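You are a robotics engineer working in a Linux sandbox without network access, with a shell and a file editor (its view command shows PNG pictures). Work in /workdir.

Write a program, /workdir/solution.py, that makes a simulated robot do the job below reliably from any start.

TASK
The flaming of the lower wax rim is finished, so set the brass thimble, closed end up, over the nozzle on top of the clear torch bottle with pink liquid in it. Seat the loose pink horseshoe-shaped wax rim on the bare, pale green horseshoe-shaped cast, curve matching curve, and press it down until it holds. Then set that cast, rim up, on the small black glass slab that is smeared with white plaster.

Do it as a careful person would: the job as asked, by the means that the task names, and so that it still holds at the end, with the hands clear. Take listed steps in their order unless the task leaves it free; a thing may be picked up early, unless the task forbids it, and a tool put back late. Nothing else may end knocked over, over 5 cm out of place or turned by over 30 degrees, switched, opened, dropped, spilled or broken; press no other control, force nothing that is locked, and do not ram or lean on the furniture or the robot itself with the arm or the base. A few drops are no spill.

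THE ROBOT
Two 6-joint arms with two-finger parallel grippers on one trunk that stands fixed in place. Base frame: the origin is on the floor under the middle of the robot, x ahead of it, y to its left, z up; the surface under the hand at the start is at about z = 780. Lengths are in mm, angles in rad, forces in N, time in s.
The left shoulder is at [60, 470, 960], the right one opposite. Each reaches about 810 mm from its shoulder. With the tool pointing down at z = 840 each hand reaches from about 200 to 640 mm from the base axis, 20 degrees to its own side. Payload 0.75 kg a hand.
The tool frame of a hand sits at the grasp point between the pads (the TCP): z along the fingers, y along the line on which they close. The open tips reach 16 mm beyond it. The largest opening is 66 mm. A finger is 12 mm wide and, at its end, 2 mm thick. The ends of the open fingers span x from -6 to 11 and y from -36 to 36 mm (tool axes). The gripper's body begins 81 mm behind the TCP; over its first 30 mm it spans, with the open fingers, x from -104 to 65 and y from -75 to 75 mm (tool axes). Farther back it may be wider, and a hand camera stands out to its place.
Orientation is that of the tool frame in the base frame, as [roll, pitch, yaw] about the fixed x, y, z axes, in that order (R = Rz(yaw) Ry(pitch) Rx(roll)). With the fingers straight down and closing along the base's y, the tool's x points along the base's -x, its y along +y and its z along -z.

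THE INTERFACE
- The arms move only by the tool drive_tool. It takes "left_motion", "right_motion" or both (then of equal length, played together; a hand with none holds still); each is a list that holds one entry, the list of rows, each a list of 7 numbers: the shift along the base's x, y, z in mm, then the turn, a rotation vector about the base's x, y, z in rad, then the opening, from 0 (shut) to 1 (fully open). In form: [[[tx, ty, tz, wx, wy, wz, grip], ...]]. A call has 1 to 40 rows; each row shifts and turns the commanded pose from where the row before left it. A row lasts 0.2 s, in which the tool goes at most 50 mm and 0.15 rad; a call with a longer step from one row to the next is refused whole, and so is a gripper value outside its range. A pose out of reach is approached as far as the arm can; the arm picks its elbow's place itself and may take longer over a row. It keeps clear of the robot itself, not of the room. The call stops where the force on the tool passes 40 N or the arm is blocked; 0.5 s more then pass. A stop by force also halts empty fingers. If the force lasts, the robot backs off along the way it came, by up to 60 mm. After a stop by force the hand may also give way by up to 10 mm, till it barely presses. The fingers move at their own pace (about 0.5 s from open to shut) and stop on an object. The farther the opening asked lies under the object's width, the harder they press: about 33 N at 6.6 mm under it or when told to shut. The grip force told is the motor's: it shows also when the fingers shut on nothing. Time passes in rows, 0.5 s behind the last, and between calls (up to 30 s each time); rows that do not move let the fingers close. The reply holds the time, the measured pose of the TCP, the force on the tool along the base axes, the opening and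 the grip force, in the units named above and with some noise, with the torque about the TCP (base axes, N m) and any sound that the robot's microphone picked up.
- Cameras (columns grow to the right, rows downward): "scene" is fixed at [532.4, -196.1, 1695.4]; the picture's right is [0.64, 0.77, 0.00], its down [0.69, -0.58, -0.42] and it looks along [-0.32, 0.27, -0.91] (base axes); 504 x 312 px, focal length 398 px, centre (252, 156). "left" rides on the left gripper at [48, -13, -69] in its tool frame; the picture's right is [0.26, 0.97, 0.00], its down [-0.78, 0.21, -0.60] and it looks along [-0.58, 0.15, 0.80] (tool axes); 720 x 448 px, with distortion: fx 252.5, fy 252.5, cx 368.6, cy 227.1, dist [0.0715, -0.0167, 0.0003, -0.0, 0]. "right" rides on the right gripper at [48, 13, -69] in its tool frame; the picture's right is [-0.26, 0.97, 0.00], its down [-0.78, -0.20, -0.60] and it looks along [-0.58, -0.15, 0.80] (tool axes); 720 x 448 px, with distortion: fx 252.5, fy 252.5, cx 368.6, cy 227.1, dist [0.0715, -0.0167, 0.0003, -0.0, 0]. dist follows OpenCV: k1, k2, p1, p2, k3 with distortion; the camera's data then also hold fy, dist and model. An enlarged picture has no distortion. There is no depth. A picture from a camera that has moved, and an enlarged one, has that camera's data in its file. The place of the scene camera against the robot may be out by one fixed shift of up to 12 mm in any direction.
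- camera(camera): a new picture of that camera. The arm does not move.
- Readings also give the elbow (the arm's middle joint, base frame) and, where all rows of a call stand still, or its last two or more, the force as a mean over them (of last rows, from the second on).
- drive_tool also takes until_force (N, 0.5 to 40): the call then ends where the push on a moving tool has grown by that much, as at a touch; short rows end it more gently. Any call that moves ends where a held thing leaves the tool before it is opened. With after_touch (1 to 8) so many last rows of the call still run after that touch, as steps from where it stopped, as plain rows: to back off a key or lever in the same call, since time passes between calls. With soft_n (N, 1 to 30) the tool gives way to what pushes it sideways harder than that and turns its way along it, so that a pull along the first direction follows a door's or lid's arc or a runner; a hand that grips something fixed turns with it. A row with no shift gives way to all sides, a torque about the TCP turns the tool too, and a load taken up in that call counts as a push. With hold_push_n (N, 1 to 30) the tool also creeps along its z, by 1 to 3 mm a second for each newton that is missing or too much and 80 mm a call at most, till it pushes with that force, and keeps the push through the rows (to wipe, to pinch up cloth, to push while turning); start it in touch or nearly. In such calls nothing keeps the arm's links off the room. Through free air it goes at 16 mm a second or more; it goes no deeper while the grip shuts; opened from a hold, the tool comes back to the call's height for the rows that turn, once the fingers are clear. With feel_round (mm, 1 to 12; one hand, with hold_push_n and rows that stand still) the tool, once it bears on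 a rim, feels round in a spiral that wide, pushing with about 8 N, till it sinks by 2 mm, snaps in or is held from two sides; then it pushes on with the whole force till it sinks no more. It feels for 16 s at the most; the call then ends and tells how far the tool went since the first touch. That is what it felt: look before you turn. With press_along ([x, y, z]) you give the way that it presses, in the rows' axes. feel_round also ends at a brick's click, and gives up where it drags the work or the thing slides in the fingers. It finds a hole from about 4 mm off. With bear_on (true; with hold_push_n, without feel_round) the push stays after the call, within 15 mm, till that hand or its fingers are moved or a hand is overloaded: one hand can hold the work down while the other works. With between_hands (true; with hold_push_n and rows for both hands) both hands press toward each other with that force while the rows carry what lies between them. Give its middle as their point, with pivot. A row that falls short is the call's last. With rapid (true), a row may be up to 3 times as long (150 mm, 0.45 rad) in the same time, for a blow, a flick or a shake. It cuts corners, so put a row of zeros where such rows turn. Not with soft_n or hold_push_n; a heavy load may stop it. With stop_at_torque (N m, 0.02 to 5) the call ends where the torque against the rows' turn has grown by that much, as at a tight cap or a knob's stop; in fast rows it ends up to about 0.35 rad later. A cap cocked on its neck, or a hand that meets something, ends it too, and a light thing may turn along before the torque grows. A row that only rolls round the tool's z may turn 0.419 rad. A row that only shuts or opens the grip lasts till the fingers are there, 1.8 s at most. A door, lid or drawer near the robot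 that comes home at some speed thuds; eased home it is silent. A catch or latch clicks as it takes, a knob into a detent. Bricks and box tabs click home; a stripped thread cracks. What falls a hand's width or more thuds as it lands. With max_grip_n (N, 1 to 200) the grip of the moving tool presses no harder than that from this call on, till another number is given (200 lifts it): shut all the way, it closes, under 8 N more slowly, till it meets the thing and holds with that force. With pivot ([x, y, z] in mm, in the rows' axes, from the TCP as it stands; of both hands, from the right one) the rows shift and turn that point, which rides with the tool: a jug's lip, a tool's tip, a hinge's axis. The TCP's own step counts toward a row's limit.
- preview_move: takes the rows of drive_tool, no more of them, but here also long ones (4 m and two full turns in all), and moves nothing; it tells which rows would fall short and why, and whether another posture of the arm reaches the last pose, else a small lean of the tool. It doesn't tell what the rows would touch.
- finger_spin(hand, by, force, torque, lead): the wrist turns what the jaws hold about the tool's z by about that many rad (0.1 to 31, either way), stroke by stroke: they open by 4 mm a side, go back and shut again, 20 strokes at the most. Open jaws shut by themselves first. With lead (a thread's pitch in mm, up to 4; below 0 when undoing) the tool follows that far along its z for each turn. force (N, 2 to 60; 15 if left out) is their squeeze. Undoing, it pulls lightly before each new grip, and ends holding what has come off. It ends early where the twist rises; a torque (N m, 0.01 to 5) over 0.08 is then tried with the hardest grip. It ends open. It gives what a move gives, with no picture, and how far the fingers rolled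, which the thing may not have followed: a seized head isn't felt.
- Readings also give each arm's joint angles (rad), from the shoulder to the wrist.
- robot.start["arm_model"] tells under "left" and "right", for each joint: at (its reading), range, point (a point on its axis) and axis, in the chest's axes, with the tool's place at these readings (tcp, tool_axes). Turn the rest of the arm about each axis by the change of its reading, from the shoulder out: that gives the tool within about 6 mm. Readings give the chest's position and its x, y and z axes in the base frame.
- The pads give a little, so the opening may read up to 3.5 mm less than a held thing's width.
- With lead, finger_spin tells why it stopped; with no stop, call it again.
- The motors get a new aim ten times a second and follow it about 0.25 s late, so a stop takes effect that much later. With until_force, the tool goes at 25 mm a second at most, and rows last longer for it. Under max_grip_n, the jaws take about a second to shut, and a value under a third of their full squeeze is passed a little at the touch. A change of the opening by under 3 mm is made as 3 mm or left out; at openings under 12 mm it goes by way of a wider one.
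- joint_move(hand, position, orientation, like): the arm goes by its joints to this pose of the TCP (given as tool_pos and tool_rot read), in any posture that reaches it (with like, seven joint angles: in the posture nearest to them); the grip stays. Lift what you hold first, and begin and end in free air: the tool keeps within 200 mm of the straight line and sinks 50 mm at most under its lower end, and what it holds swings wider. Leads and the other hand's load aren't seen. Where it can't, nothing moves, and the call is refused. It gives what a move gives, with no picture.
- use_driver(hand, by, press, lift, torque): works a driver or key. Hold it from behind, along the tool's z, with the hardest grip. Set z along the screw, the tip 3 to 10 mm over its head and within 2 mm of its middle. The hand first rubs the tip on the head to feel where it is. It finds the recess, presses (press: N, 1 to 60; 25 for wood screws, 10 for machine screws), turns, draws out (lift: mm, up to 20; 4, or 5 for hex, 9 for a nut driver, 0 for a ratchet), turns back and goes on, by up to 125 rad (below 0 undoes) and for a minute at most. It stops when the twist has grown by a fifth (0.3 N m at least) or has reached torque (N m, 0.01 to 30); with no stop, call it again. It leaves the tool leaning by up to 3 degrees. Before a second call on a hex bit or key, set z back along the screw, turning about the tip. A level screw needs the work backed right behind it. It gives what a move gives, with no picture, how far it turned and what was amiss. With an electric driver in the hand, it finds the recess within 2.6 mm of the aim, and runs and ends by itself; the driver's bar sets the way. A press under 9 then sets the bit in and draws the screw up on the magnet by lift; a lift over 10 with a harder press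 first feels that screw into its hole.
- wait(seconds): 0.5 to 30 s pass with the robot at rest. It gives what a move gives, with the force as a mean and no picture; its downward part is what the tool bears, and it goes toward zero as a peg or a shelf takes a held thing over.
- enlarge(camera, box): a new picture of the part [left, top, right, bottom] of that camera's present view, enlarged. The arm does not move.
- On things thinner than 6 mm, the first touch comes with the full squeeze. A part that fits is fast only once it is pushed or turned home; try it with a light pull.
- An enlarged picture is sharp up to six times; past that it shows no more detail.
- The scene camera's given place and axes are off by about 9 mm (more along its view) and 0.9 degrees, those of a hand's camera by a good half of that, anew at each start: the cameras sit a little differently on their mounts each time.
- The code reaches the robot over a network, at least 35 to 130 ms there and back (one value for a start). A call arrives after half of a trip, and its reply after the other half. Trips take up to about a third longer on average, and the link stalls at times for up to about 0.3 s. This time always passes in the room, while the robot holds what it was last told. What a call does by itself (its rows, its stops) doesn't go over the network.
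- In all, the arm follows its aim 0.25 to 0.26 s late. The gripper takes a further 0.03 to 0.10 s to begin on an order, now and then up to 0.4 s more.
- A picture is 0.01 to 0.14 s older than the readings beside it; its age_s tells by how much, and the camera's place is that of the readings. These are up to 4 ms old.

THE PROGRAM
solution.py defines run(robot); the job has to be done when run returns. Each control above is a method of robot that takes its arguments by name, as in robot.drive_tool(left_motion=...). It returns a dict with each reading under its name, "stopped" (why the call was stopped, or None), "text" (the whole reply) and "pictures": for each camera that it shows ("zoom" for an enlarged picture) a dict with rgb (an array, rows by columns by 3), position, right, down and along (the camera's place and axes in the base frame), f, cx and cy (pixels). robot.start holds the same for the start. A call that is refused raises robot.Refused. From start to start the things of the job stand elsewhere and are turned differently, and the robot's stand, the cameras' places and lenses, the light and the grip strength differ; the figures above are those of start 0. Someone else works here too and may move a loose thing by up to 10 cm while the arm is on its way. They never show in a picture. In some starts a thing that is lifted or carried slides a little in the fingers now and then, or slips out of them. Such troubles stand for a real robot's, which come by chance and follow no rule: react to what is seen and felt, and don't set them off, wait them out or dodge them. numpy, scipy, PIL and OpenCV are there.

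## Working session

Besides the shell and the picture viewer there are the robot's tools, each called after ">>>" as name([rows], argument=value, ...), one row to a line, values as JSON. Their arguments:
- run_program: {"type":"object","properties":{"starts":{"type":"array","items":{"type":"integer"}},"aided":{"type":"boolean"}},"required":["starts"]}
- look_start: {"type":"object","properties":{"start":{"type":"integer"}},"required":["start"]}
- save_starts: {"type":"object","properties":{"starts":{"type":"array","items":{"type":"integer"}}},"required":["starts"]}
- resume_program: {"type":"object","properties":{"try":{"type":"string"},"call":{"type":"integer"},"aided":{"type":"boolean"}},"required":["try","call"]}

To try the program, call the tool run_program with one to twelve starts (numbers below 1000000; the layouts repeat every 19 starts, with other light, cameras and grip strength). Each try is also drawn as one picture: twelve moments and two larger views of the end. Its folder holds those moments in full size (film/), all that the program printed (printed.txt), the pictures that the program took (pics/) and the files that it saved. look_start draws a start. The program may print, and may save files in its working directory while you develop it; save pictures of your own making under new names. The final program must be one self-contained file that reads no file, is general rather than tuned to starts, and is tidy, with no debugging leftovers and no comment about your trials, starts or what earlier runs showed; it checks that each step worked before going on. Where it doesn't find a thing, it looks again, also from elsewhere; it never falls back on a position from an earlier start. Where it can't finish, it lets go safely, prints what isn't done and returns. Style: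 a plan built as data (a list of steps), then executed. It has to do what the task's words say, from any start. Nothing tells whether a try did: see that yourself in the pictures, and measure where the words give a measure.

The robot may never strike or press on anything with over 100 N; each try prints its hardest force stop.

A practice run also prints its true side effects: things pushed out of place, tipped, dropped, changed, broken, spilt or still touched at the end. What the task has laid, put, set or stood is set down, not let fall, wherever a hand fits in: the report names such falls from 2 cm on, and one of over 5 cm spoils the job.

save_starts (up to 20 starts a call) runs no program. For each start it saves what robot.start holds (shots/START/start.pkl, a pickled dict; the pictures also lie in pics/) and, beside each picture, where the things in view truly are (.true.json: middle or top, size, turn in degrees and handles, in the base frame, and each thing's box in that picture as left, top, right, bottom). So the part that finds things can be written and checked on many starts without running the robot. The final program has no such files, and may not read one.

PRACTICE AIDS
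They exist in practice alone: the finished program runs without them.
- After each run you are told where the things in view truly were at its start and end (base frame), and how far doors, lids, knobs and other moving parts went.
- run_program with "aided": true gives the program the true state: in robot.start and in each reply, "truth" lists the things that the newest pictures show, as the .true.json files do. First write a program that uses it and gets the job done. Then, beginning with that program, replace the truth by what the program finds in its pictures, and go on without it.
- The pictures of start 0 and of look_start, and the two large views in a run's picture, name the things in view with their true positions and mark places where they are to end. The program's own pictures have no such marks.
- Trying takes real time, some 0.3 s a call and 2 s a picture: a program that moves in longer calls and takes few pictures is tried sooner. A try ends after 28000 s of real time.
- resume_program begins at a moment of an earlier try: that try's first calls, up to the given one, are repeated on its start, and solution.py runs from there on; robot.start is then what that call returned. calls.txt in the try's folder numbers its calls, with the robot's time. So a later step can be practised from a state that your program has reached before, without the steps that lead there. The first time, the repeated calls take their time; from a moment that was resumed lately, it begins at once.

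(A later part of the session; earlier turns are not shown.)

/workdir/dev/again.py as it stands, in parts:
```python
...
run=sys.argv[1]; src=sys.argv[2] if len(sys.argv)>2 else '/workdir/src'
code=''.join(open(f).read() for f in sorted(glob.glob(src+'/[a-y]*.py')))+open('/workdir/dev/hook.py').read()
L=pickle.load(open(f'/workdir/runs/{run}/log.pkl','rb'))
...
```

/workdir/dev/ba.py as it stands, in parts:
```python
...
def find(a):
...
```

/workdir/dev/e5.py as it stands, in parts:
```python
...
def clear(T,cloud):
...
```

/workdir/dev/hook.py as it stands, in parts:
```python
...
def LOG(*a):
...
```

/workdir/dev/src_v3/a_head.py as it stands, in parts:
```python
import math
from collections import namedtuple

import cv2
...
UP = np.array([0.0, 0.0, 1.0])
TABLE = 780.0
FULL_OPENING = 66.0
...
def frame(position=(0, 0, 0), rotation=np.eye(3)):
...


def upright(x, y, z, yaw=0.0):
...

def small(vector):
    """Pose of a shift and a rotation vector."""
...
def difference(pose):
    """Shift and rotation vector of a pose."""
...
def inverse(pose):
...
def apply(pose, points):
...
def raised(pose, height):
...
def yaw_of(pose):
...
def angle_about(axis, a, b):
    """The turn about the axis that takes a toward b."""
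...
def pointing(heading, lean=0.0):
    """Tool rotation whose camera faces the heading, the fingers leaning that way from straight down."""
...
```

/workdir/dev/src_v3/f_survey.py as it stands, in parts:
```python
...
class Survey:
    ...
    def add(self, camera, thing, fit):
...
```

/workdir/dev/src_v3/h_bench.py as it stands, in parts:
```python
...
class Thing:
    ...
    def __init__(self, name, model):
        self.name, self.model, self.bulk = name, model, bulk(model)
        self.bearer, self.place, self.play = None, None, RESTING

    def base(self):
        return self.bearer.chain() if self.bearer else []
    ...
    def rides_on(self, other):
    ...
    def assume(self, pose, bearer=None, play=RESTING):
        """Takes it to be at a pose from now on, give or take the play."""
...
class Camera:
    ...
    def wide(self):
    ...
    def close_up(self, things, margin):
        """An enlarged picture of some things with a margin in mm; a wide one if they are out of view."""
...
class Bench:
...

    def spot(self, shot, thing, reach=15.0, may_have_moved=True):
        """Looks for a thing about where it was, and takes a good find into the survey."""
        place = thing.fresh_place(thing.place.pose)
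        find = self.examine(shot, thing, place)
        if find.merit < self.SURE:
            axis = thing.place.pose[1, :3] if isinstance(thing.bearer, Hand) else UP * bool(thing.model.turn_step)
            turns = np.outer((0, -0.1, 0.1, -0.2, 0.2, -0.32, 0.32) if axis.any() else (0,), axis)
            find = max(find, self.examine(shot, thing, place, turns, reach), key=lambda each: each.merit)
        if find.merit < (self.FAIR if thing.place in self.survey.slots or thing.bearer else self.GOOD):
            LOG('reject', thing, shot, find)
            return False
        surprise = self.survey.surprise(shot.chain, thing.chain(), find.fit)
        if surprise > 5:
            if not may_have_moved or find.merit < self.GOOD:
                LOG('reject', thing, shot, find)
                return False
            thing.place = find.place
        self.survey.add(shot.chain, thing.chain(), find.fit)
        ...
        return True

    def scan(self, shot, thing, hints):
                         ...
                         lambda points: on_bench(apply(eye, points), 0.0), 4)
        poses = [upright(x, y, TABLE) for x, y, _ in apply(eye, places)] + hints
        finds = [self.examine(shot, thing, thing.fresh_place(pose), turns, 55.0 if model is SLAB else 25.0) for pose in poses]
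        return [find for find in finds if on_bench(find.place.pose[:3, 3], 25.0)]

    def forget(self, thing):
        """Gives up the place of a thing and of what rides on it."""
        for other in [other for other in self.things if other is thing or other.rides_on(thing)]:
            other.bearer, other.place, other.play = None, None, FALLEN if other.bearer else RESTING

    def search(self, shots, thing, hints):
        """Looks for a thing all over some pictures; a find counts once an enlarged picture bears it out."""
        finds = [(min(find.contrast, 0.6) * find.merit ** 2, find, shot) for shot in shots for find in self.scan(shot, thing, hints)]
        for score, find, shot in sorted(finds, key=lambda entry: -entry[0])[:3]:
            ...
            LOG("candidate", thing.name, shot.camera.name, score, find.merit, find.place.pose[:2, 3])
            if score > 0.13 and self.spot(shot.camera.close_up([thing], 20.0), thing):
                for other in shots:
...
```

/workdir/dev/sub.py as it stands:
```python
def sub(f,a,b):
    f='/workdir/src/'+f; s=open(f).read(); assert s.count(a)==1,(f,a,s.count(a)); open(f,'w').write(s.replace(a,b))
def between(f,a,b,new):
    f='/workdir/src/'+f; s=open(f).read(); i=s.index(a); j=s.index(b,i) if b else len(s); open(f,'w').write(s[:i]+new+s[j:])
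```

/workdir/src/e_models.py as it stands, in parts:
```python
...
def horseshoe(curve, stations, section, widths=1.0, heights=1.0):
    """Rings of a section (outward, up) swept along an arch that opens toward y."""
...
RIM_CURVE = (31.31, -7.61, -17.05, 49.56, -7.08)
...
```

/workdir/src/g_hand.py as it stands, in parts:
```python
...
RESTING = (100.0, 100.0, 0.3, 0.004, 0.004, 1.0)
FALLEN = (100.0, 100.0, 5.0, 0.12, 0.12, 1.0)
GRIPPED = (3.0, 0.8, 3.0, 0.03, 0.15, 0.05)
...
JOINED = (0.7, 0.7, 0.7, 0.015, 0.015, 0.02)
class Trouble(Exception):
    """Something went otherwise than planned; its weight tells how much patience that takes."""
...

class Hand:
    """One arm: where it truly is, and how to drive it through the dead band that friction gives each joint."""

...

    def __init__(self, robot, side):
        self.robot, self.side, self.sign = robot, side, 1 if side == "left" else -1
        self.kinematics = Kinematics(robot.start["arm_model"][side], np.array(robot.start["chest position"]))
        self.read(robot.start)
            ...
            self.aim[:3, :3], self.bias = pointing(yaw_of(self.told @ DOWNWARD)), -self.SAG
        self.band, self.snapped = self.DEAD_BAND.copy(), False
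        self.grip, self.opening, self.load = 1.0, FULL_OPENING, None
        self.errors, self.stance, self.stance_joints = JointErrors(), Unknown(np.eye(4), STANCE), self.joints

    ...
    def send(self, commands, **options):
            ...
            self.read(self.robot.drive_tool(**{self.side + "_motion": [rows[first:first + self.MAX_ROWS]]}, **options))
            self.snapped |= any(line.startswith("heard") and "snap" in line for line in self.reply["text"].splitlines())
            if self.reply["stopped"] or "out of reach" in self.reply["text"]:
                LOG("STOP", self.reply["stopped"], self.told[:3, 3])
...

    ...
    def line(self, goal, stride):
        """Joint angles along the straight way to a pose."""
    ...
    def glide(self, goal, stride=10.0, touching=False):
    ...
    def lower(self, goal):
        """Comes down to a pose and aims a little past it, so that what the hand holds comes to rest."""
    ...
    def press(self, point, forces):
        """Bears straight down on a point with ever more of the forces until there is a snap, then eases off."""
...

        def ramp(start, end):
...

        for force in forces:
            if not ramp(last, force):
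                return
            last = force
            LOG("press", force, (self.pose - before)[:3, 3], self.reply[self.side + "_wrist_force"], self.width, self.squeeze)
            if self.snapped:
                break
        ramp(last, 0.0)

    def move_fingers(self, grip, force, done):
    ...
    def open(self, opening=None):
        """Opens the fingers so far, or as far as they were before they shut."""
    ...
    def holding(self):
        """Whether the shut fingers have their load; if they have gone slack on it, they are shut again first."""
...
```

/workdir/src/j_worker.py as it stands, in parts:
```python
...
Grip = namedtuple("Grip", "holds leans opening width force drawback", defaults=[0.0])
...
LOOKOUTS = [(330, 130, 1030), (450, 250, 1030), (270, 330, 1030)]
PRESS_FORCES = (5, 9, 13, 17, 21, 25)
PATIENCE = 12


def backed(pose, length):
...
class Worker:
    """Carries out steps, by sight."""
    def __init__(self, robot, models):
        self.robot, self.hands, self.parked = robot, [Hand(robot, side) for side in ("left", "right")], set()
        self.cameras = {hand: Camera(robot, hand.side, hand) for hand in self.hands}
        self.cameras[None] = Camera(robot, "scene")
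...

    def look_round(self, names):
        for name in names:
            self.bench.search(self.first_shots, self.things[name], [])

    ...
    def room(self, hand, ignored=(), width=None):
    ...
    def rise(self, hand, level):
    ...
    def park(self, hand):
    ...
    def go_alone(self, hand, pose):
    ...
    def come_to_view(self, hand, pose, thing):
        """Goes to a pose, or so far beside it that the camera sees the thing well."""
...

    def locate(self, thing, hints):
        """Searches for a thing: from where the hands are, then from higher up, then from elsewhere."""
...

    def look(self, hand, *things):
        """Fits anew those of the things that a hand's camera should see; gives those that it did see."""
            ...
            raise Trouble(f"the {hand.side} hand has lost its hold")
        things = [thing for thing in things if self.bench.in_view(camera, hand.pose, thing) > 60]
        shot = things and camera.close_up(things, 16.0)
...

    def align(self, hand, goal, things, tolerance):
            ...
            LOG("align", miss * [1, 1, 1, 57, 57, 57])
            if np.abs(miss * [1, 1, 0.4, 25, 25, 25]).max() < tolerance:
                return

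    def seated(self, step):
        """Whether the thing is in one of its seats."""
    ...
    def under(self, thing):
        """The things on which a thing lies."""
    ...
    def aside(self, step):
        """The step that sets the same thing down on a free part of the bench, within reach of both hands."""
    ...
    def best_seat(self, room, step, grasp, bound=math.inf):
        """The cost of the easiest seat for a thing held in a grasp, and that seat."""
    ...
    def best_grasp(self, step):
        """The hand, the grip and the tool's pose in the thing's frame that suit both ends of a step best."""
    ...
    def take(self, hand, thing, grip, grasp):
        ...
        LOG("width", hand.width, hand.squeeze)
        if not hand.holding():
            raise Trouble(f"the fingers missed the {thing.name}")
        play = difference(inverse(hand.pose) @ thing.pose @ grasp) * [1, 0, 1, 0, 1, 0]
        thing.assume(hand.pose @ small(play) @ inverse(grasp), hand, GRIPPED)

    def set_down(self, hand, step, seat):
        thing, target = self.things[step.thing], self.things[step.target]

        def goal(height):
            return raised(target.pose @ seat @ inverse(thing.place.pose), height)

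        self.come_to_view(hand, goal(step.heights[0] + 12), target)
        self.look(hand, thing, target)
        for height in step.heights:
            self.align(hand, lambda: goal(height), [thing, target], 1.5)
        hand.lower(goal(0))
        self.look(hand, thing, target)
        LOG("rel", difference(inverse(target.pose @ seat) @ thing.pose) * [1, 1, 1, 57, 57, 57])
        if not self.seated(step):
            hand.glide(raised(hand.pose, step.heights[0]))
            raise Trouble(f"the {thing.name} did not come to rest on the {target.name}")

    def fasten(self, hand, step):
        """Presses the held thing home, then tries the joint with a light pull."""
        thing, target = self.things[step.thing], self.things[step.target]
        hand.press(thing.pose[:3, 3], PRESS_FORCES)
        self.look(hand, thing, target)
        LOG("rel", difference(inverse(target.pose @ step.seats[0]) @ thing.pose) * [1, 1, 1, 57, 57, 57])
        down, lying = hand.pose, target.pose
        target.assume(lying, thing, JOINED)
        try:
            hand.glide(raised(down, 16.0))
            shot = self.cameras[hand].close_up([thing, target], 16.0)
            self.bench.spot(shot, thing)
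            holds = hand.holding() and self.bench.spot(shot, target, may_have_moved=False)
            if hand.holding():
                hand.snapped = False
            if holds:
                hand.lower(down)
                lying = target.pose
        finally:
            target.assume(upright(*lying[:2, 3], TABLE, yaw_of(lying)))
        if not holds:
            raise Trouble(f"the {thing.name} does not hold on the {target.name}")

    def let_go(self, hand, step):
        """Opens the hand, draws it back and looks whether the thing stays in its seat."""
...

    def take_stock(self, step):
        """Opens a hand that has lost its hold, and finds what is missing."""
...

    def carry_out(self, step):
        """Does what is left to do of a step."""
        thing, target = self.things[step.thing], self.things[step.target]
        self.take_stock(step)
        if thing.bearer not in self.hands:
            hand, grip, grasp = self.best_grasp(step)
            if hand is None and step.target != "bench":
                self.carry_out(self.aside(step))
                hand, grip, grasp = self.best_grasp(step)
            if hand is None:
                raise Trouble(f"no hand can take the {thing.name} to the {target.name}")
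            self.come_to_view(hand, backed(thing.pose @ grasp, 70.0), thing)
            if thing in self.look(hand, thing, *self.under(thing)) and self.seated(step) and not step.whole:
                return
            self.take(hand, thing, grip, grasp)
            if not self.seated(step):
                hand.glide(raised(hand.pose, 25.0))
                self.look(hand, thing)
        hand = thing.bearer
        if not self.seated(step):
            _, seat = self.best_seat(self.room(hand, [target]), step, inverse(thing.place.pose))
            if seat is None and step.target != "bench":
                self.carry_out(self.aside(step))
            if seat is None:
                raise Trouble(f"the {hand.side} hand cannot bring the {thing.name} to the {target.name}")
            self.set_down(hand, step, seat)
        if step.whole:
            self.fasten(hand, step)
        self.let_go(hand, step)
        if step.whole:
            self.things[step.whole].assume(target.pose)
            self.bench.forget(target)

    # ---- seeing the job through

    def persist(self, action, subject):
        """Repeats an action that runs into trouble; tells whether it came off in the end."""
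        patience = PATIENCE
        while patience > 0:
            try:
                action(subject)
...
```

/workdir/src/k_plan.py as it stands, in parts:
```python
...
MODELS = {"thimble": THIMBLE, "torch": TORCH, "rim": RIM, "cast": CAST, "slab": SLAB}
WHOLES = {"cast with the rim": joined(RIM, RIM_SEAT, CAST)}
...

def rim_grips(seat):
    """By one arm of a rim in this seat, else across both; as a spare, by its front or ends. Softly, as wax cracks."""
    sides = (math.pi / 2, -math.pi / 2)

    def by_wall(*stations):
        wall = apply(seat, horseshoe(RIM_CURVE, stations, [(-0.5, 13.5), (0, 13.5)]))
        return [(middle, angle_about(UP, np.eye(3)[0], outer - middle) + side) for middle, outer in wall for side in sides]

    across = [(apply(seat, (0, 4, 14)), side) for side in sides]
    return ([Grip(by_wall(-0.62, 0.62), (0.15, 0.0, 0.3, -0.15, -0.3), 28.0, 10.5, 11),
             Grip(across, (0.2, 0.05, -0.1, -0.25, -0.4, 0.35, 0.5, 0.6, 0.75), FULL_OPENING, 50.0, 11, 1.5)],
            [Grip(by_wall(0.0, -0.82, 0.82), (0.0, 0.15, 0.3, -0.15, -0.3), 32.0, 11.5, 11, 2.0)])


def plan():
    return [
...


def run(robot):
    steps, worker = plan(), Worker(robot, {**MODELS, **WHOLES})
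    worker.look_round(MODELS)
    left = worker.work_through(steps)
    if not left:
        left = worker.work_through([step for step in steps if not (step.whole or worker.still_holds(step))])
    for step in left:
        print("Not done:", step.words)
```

```bash
cd /workdir; cp -r src dev/src_v4; cat > /tmp/e1.py <<'EOF'
import sys; sys.path.insert(0,'/workdir/dev')
from sub import *
# ---- hand: shared sounds
sub('g_hand.py','''    def __init__(self, robot, side):
        self.robot, self.side, self.sign = robot, side, 1 if side == "left" else -1
''','''    def __init__(self, robot, side, ear):
        self.robot, self.side, self.ear, self.sign = robot, side, ear, 1 if side == "left" else -1
''')
sub('g_hand.py','''        self.band, self.snapped = self.DEAD_BAND.copy(), False
        self.grip, self.opening, self.load = 1.0, FULL_OPENING, None
''','''        self.band, self.grip, self.opening, self.load = self.DEAD_BAND.copy(), 1.0, FULL_OPENING, None
''')
sub('g_hand.py','''            self.snapped |= any(line.startswith("heard") and "snap" in line for line in self.reply["text"].splitlines())
''','''            self.ear.listen(self.reply)
''')
sub('g_hand.py','''class Hand:
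''','''class Ear:
    """Remembers the last sound of a push fit: a snap as it goes home, a pop as it comes apart."""

    def __init__(self):
        self.last = None

    def listen(self, reply):
        heard = " ".join(line for line in reply["text"].splitlines() if line.startswith("heard"))
        self.last = [self.last, *re.findall("snap|pop", heard)][-1]


class Hand:
''')
sub('a_head.py','import math\n','import math\nimport re\n')
sub('g_hand.py','''        for force in forces:
            if not ramp(last, force):
                return
            last = force
            LOG("press", force, (self.pose - before)[:3, 3], self.reply[self.side + "_wrist_force"], self.width, self.squeeze)
            if self.snapped:
                break
        ramp(last, 0.0)
''','''        for force in forces:
            if self.ear.last == "snap":
                break
            if not ramp(last, force):
                return
            last = force
            LOG("press", force, (self.pose - before)[:3, 3], self.reply[self.side + "_wrist_force"], self.width, self.squeeze)
        ramp(last, 0.0)
''')
# ---- bench
sub('h_bench.py','''        self.bearer, self.place, self.play = None, None, RESTING

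    def base''','''        self.bearer, self.place, self.play, self.hints = None, None, RESTING, []

    def base''')
sub('h_bench.py','''    def spot(self, shot, thing, reach=15.0, may_have_moved=True):''','''    def spot(self, shot, thing, reach=15.0, least=FAIR, may_have_moved=True):''')
sub('h_bench.py','''        if find.merit < (self.FAIR if thing.place in self.survey.slots or thing.bearer else self.GOOD):''','''        if find.merit < least:''')
sub('h_bench.py','''        poses = [upright(x, y, TABLE) for x, y, _ in apply(eye, places)] + hints
''','''        poses = [upright(x, y, TABLE) for x, y, _ in apply(eye, places)] + thing.hints + hints
''')
between('h_bench.py','    def forget(self, thing):','    def search(','''    def forget(self, thing):
        """Gives up the place of a thing and of what rides on it, but for a hint where to look again."""
        lost = {other: other.pose for other in self.things if other.place and (other is thing or other.rides_on(thing))}
        for other, pose in lost.items():
            other.hints = [upright(*pose[:2, 3], TABLE)]
            other.bearer, other.place, other.play = None, None, FALLEN if other.bearer else RESTING

''')
sub('h_bench.py','''self.spot(shot.camera.close_up([thing], 20.0), thing):''','''self.spot(shot.camera.close_up([thing], 20.0), thing, least=self.GOOD):''')
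# ---- worker
sub('j_worker.py','''        self.robot, self.hands, self.parked = robot, [Hand(robot, side) for side in ("left", "right")], set()
''','''        self.robot, self.ear, self.parked, self.done, self.offers = robot, Ear(), set(), set(), 0
        self.hands = [Hand(robot, side, self.ear) for side in ("left", "right")]
''')
between('j_worker.py','    def locate(self','    def look(self','''    def locate(self, thing, hints=()):
        """Searches for a thing: from where the hands are, then from higher up, then from elsewhere."""
        for level in (TABLE + 90, TABLE + 230):
            for hand in self.hands:
                self.rise(hand, level)
            if self.bench.search([camera.wide() for camera in self.cameras.values()], thing, hints):
                return True
        for x, y, z in LOOKOUTS:
            for hand in self.hands:
                self.go_alone(hand, frame((x, y * hand.sign, z), pointing(-0.5 * hand.sign, 0.55)))
                if self.bench.search([self.cameras[hand].wide(), self.cameras[None].wide()], thing, hints):
                    return True
        return False

    def find_both(self, step):
        """Finds whichever of a step's two things is missing; one may lie on the other."""
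        thing, target, seat = self.things[step.thing], self.things[step.target], step.seats[0]
        for sought, other, link in ((thing, target, seat), (target, thing, inverse(seat))):
            if not (sought.place or self.locate(sought, [other.pose @ link] if other.place and not other.bearer else [])):
                raise Trouble(f"the {sought.name} is nowhere to be seen", PATIENCE // 3)

''')
sub('h_bench.py','+ thing.hints + hints','+ [*thing.hints, *hints]')
sub('j_worker.py','''self.bench.search(self.first_shots, self.things[name], [])''','''self.bench.search(self.first_shots, self.things[name], ())''')
sub('j_worker.py','[1, 1, 0.4, 25, 25, 25]','[1, 1, 0.6, 25, 25, 25]')
between('j_worker.py','        if not hand.holding():\n            raise Trouble(f"the fingers missed','    def set_down(','''        play = difference(inverse(hand.pose) @ thing.pose @ grasp) * [1, 0, 1, 0, 1, 0]
        thing.assume(hand.pose @ small(play) @ inverse(grasp), hand, GRIPPED)
        self.offers = 0
        if not hand.holding():
            raise Trouble(f"the fingers missed the {thing.name}")

''')
sub('j_worker.py','''        self.come_to_view(hand, goal(step.heights[0] + 12), target)
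''','''        self.come_to_view(hand, goal(step.heights[0] + 12), target)
''')
sub('j_worker.py','''        hand.lower(goal(0))
''','''        self.offers += 1
        hand.lower(goal(0))
''')
sub('j_worker.py','''        if not self.seated(step):
            hand.glide(raised(hand.pose, step.heights[0]))''','''        if step.target != "bench" and not self.seated(step):
            hand.glide(raised(hand.pose, step.heights[0]))''')
between('j_worker.py','    def fasten(','    def let_go(','''    def fasten(self, hand, step):
        """Presses the held thing home, then tries the joint with a light pull."""
        thing, target = self.things[step.thing], self.things[step.target]
        hand.press(thing.pose[:3, 3], PRESS_FORCES)
        self.look(hand, thing, target)
        LOG("rel", difference(inverse(target.pose @ step.seats[0]) @ thing.pose) * [1, 1, 1, 57, 57, 57])
        down, lying, floor = hand.pose, target.pose, target.pose[2, 3]
        target.assume(lying, thing, JOINED)
        try:
            hand.glide(raised(down, 16.0))
            shot = self.cameras[hand].close_up([thing, target], 16.0)
            self.bench.spot(shot, thing)
            holds = hand.holding() and self.bench.spot(shot, target, may_have_moved=False)
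            if holds:
                hand.lower(down)
                lying = target.pose
        finally:
            target.assume(upright(*lying[:2, 3], floor, yaw_of(lying)))
        if not holds and hand.holding():
            self.ear.last = None
        if not holds or self.ear.last == "pop":
            raise Trouble(f"the {thing.name} does not hold on the {target.name}")

''')
between('j_worker.py','    def take_stock(','    def carry_out(','''    def fetch(self, step):
        """Takes the thing in the grasp that suits the step, unless it turns out to be in its seat already."""
        thing = self.things[step.thing]
        hand, grip, grasp = self.best_grasp(step)
        if hand is None and step.target != "bench":
            self.carry_out(self.aside(step))
            hand, grip, grasp = self.best_grasp(step)
        if hand is None:
            raise Trouble(f"no hand can take the {thing.name} to the {step.target}")
        self.come_to_view(hand, backed(thing.pose @ grasp, 70.0), thing)
        if thing in self.look(hand, thing, *self.under(thing)) and self.seated(step) and not step.whole:
            return
        self.take(hand, thing, grip, grasp)
        if not self.seated(step):
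            hand.glide(raised(hand.pose, 25.0))
            self.look(hand, thing)

    def deliver(self, hand, step):
        """Brings the held thing to the easiest seat, or sets it aside if the grasp will not do."""
        thing, target = self.things[step.thing], self.things[step.target]
        _, seat = self.best_seat(self.room(hand, [target]), step, inverse(thing.place.pose))
        if step.target != "bench" and (seat is None or self.offers >= OFFERS):
            self.carry_out(self.aside(step))
            raise Trouble(f"the {thing.name} has to be taken anew")
        if seat is None:
            raise Trouble(f"the {hand.side} hand cannot set the {thing.name} down")
        self.set_down(hand, step, seat)

''')
between('j_worker.py','    def carry_out(',None,'''    def carry_out(self, step):
        """Does what is left to do of a step."""
        thing, target = self.things[step.thing], self.things[step.target]
        self.find_both(step)
        if thing.bearer not in self.hands:
            self.fetch(step)
        if thing.bearer in self.hands:
            hand = thing.bearer
            if not self.seated(step):
                self.deliver(hand, step)
            if step.whole:
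                self.fasten(hand, step)
            self.let_go(hand, step)
        if step.whole:
            self.things[step.whole].assume(target.pose)
            self.bench.forget(target)

    # ---- seeing the job through

    def load_of(self, hand):
        return next((thing for thing in self.bench.things if thing.bearer is hand), None)

    def notice_losses(self):
        """Opens a hand that has lost its hold and lifts it clear."""
        for hand in self.hands:
            if hand.grip == 0 and not hand.holding():
                self.bench.forget(self.load_of(hand))
                hand.open()
                self.rise(hand, hand.pose[2, 3] + 45)

    def come_apart(self, step):
        """Whether a whole has popped apart or is to be seen no more; if so, its parts count singly again."""
        thing, target, whole = (self.things[name] for name in (step.thing, step.target, step.whole))
        if self.ear.last != "pop" and (whole.place or self.locate(whole)):
            return False
        if whole.bearer in self.hands:
            thing.assume(whole.pose @ step.seats[0], whole.bearer, GRIPPED)
        else:
            thing.play = FALLEN
        self.bench.forget(whole)
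        thing.hints, target.hints, target.play, self.ear.last = whole.hints, whole.hints, FALLEN, None
        return True

    def advance(self, steps):
        """Does, in their order, the steps that are not done or have come undone."""
        self.notice_losses()
        for number, step in enumerate(steps):
            if step.whole and step.words in self.done and self.come_apart(step):
                self.done -= {later.words for later in steps[number:]}
            if step.words not in self.done:
                self.carry_out(step)
                self.done.add(step.words)
        for hand in self.hands:
            self.park(hand)
        self.review(steps)

    def review(self, steps):
        """Makes sure, with the hands clear, that every step still holds."""
        for step in steps:
            thing = self.things[step.thing]
            if step.whole and self.ear.last == "pop":
                raise Trouble(f"the {thing.name} has come off the {step.target}")
            if not (step.whole or self.bench.spot(self.cameras[None].close_up([thing], 20.0), thing) and self.seated(step)):
                self.bench.forget(thing)
                self.done.remove(step.words)
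                raise Trouble(f"the {thing.name} does not show on the {step.target}")

    def wind_up(self, steps):
        """Sets down what a hand still holds and draws the hands clear."""
        self.notice_losses()
        for step in steps:
            if self.things[step.thing].bearer in self.hands:
                self.carry_out(self.aside(step))
        for hand in self.hands:
            self.park(hand)

    def persist(self, action, steps):
        """Repeats an action that runs into trouble; tells whether it came off in the end."""
        patience = PATIENCE
        while patience > 0:
            try:
                action(steps)
                return True
            except (Trouble, self.robot.Refused) as trouble:
                LOG("TROUBLE", trouble)
                print(trouble)
                patience -= trouble.weight if isinstance(trouble, Trouble) else 1
        return False
''')
sub('j_worker.py','PATIENCE = 12\n','OFFERS = 2\nPATIENCE = 24\n')
between('k_plan.py','def rim_grips(','def plan(','''def rim_grips(seat):
    """Across both arms of a rim that lies in this seat; as a spare, by its wall. Softly, as wax cracks."""
    sides = (math.pi / 2, -math.pi / 2)
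    wall = apply(seat, horseshoe(RIM_CURVE, (0.0, -0.75, 0.75), [(-1, 15.5), (0, 15.5)]))
    across = [(apply(seat, (0, 6, 15.5)), side) for side in sides]
    by_wall = [(middle, angle_about(UP, np.eye(3)[0], outer - middle) + side) for middle, outer in wall for side in sides]
    return ([Grip(across, (0.2, 0.05, -0.1, -0.25, -0.4, 0.35, 0.5, 0.6, 0.75), FULL_OPENING, 50.0, 11)],
            [Grip(by_wall, (0.0, 0.15, 0.3, -0.15, -0.3), 36.0, 12.0, 11, 2.0)])


''')
between('k_plan.py','def run(',None,'''def run(robot):
    steps, worker = plan(), Worker(robot, {**MODELS, **WHOLES})
    worker.look_round(MODELS)
    if not worker.persist(worker.advance, steps):
        worker.persist(worker.wind_up, steps)
        for step in steps:
            if step.words not in worker.done:
                print("Not done:", step.words)
''')
EOF
python3 /tmp/e1.py; bash dev/mk.sh; cat dev/again.py; cat dev/fault.py
```

```text
"""replays a run's logged replies through a source tree: again.py RUN [srcdir]"""
import sys,glob,pickle,cv2,os,numpy as np
run=sys.argv[1]; src=sys.argv[2] if len(sys.argv)>2 else '/workdir/src'
code=''.join(open(f).read() for f in sorted(glob.glob(src+'/[a-y]*.py')))+open('/workdir/dev/hook.py').read()
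L=pickle.load(open(f'/workdir/runs/{run}/log.pkl','rb'))
def unpack(rep): return {**rep,'pictures':{c:{**p,'rgb':cv2.imdecode(p['rgb'],1)} for c,p in rep['pictures'].items()}}
class End(BaseException): pass
class Fake:
    class Refused(Exception): pass
    start=unpack(L[0]['rep']); n=0
    def __getattr__(s,f):
        def call(**k):
            s.n+=1
            if s.n>=len(L) or L[s.n]['f']!=f or L[s.n]['k'].get('camera')!=k.get('camera'): raise End(f'{s.n}: {f} {k.get("camera")}')
            return unpack(L[s.n]['rep'])
        return call
os.makedirs('/tmp/again',exist_ok=True); os.chdir('/tmp/again'); os.system('rm -f *'); G={}; exec(code,G)
try: G['plain_run'](G['Rec'](Fake()))
except End as e: print('diverged at',e)


# dev only: lets the load go at a chosen moment, to try the recovery
FAULTS = {325: [('thimble', 1, 1.0, (0, 0, 0)), ('rim', 2, 1.0, (0, 0, 0)), ('cast with the rim', 1, 1.0, (0, 0, 0))],
          406: [('thimble', 1, 1.0, (0, 0, 20)), ('rim', 3, 1.0, (22, 10, 0)), ('cast with the rim', 3, 1.0, (0, 0, 0))],
          381: [('thimble', 2, 0.08, None), ('rim', 'pull', 1.0, (0, 0, 0)), ('cast with the rim', 3, 1.0, (-35, -10, 0))],
          279: [('thimble', 2, 0.1, None), ('rim', 3, 1.0, (0, -55, 0))],
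          275: [('thimble', 1, 1.0, (0, 0, 10)), ('rim', 3, 1.0, (-12, 8, 0))]}
FS = dict(name=None, n=0, list=None, thing=None, w=None)
_take, _follow = Worker.take, Hand.follow
def take(self, hand, thing, *a):
    FS['name'] = None; _take(self, hand, thing, *a); FS.update(name=thing.name, n=0, w=self)
    if FS['list'] is None: FS['list'] = list(FAULTS.get(int([t for t in self.robot.start['truth'] if 'thimble' in t['name']][0]['centre'][0]), []))
def follow(self, path, touching=False):
    FS['n'] += self.grip == 0
    for f in FS['list'] or []:
        if f[0] == FS['name'] and self.grip == 0 and (f[1] == FS['n'] or f[1] == 'pull' and FS['w'].things['cast'].bearer):
            FS['list'].remove(f); k = max(int(len(path) * f[2]), 1)
            if f[3] is not None:
                _follow(self, path); _follow(self, self.line(frame(f[3]) @ self.pose, 10)); cmd = [self.joints - self.bias] * 3; grips = [1.0] * 3
            else:
                cmd = [j - self.bias for j in path[:k + 3]]; grips = [0.0] * k + [min((self.width + 16) / 66, 1)] * 3
            rows, last = [], self.aim
            for c, g in zip(cmd, grips):
                a = self.kinematics.forward(c); rows.append([float(v) for v in np.r_[a[:3, 3] - last[:3, 3], turn_vector(a[:3, :3] @ last[:3, :3].T).clip(-.085, .085), g]]); last = frame(a[:3, 3], turn(rows[-1][3:6]) @ last[:3, :3])
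            self.read(self.robot.drive_tool(**{self.side + '_motion': [rows]}, max_grip_n=200)); self.aim = last
            LOG('TEXT', 'FAULT', f, self.pose[:3, 3])
            raise Trouble('injected')
    _follow(self, path, touching)
Worker.take, Hand.follow = take, follow
```

```bash
cd /workdir; cat > /tmp/e2.py <<'EOF'
import sys; sys.path.insert(0,'/workdir/dev')
from sub import *
sub('h_bench.py','None, None, FALLEN if other.bearer else RESTING','None, None, FALLEN if other.bearer else other.play')
sub('h_bench.py','''    def forget(self, thing):
        """Gives up the place of a thing and of what rides on it, but for a hint where to look again."""
        lost = {other: other.pose for other in self.things if other.place and (other is thing or other.rides_on(thing))}
''','''    def forget(self, thing):
        """Gives up the place of a thing and of what rides on it or on a hand, but for a hint where to look again."""
        lost = {other: other.pose for other in self.things if other.place and (other is thing or other.rides_on(thing))}
''')
sub('j_worker.py','''            if not (sought.place or self.locate(sought, [other.pose @ link] if other.place and not other.bearer else [])):
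''','''            hints = [other.pose @ link] if other.place and not other.bearer else []
            if not (sought.place or self.locate(sought, [hint for hint in hints if hint[2, 3] > TABLE - 5])):
''')
sub('j_worker.py','''        things = [thing for thing in things if self.bench.in_view''','''        if self.ear.last == "pop":
            raise Trouble("a joint has popped apart")
        things = [thing for thing in things if self.bench.in_view''')
sub('j_worker.py','''        if not holds and hand.holding():
            self.ear.last = None
        if not holds or self.ear.last == "pop":
''','''        if not holds:
            self.ear.last = None if hand.holding() else self.ear.last
''')
between('j_worker.py','    def load_of(','    def wind_up(','''    def notice_losses(self):
        """Opens a hand that has lost its hold and lifts it clear."""
        for hand in self.hands:
            if hand.grip == 0 and not hand.holding():
                self.bench.forget(hand)
                hand.open()
                self.rise(hand, hand.pose[2, 3] + 45)

    def come_apart(self, step):
        """Whether a whole has popped apart or is to be seen no more; if so, its parts count singly again."""
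        thing, target, whole = (self.things[name] for name in (step.thing, step.target, step.whole))
        if self.ear.last != "pop" and (whole.place or self.locate(whole)):
            return False
        thing.play = target.play = FALLEN
        if whole.bearer in self.hands:
            thing.assume(whole.pose @ step.seats[0], whole.bearer, GRIPPED)
        self.bench.forget(whole)
        thing.hints = target.hints = whole.hints
        self.ear.last = None
        return True

    def advance(self, steps):
        """Does, in their order, the steps that are not done or have come undone, and draws the hands clear."""
        self.notice_losses()
        for number, step in enumerate(steps):
            if step.whole and step.words in self.done and self.come_apart(step):
                self.done -= {later.words for later in steps[number:]}
        if self.ear.last == "pop":
            self.ear.last = None
        for step in steps:
            if step.words not in self.done:
                self.carry_out(step)
                self.done.add(step.words)
        for hand in self.hands:
            self.park(hand)

    def review(self, steps):
        """Strikes off again each step whose thing the scene camera does not show where it was set."""
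        for step in steps:
            thing = self.things[step.thing]
            if not (step.whole or self.bench.spot(self.cameras[None].close_up([thing], 20.0), thing) and self.seated(step)):
                self.bench.forget(thing)
                self.done.remove(step.words)

''')
between('k_plan.py','def run(',None,'''def run(robot):
    steps, worker = plan(), Worker(robot, {**MODELS, **WHOLES})
    worker.look_round(MODELS)
    if worker.persist(worker.advance, steps):
        worker.review(steps)
        if worker.persist(worker.advance, steps):
            return
    worker.persist(worker.wind_up, steps)
    for step in steps:
        if step.words not in worker.done:
            print("Not done:", step.words)
''')
EOF
python3 /tmp/e2.py; bash dev/mk.sh; cd dev; export OMP_NUM_THREADS=1; cat t0.py; timeout 500 python3 t0.py 0 12 2>&1 | tail -20
```

```text
from lib import *
import lib
def LOG(*a):
    if a[0] in('grasp',): print('   ',*[round(float(x),2) if isinstance(x,(float,np.floating)) else x for x in a],end=';')
lib.LOG=LOG
class Fake:
    def __init__(s,start): s.start=start
    def enlarge(s,camera,box):
        p=s.start['pictures'][camera]; return {'pictures':{'zoom':p}}
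for i in map(int,sys.argv[1:]):
    t0=time.time(); w=Worker(Fake(pickle.load(open(f'/workdir/shots/{i}/start.pkl','rb'))),{**MODELS,**WHOLES}); w.look_round(MODELS)
    print('\n',i,[n for n,t in w.things.items() if not t.place],round(time.time()-t0,1))
    for st in plan():
        if st.thing in WHOLES: w.things['cast with the rim'].assume(w.things['cast'].pose); w.things['cast'].place=w.things['rim'].place=None
        try: t0=time.time(); w.best_grasp(st); print('      ',round(time.time()-t0,1))
        except Exception as e: print('   ',repr(e))

 0 ['cast with the rim'] 9.9
    grasp 0.41 ('right', 66.0, array([-21.54,   5.23, -52.52]));       0.1
    grasp 0.26 ('left', 66.0, array([ 11.34,   0.21, -55.86]));       0.0
    grasp 0.24 ('left', 66.0, array([ -4.53, -19.08, -53.52]));       0.0

 12 ['cast with the rim'] 9.6
    grasp 0.31 ('right', 66.0, array([ -4.63,   3.3 , -56.72]));       0.3
    grasp 3.58 ('left', 66.0, array([ 38.89,   0.49, -41.67]));       0.0
    grasp 0.11 ('left', 66.0, array([ -5.27, -10.06, -55.86]));       0.0
```

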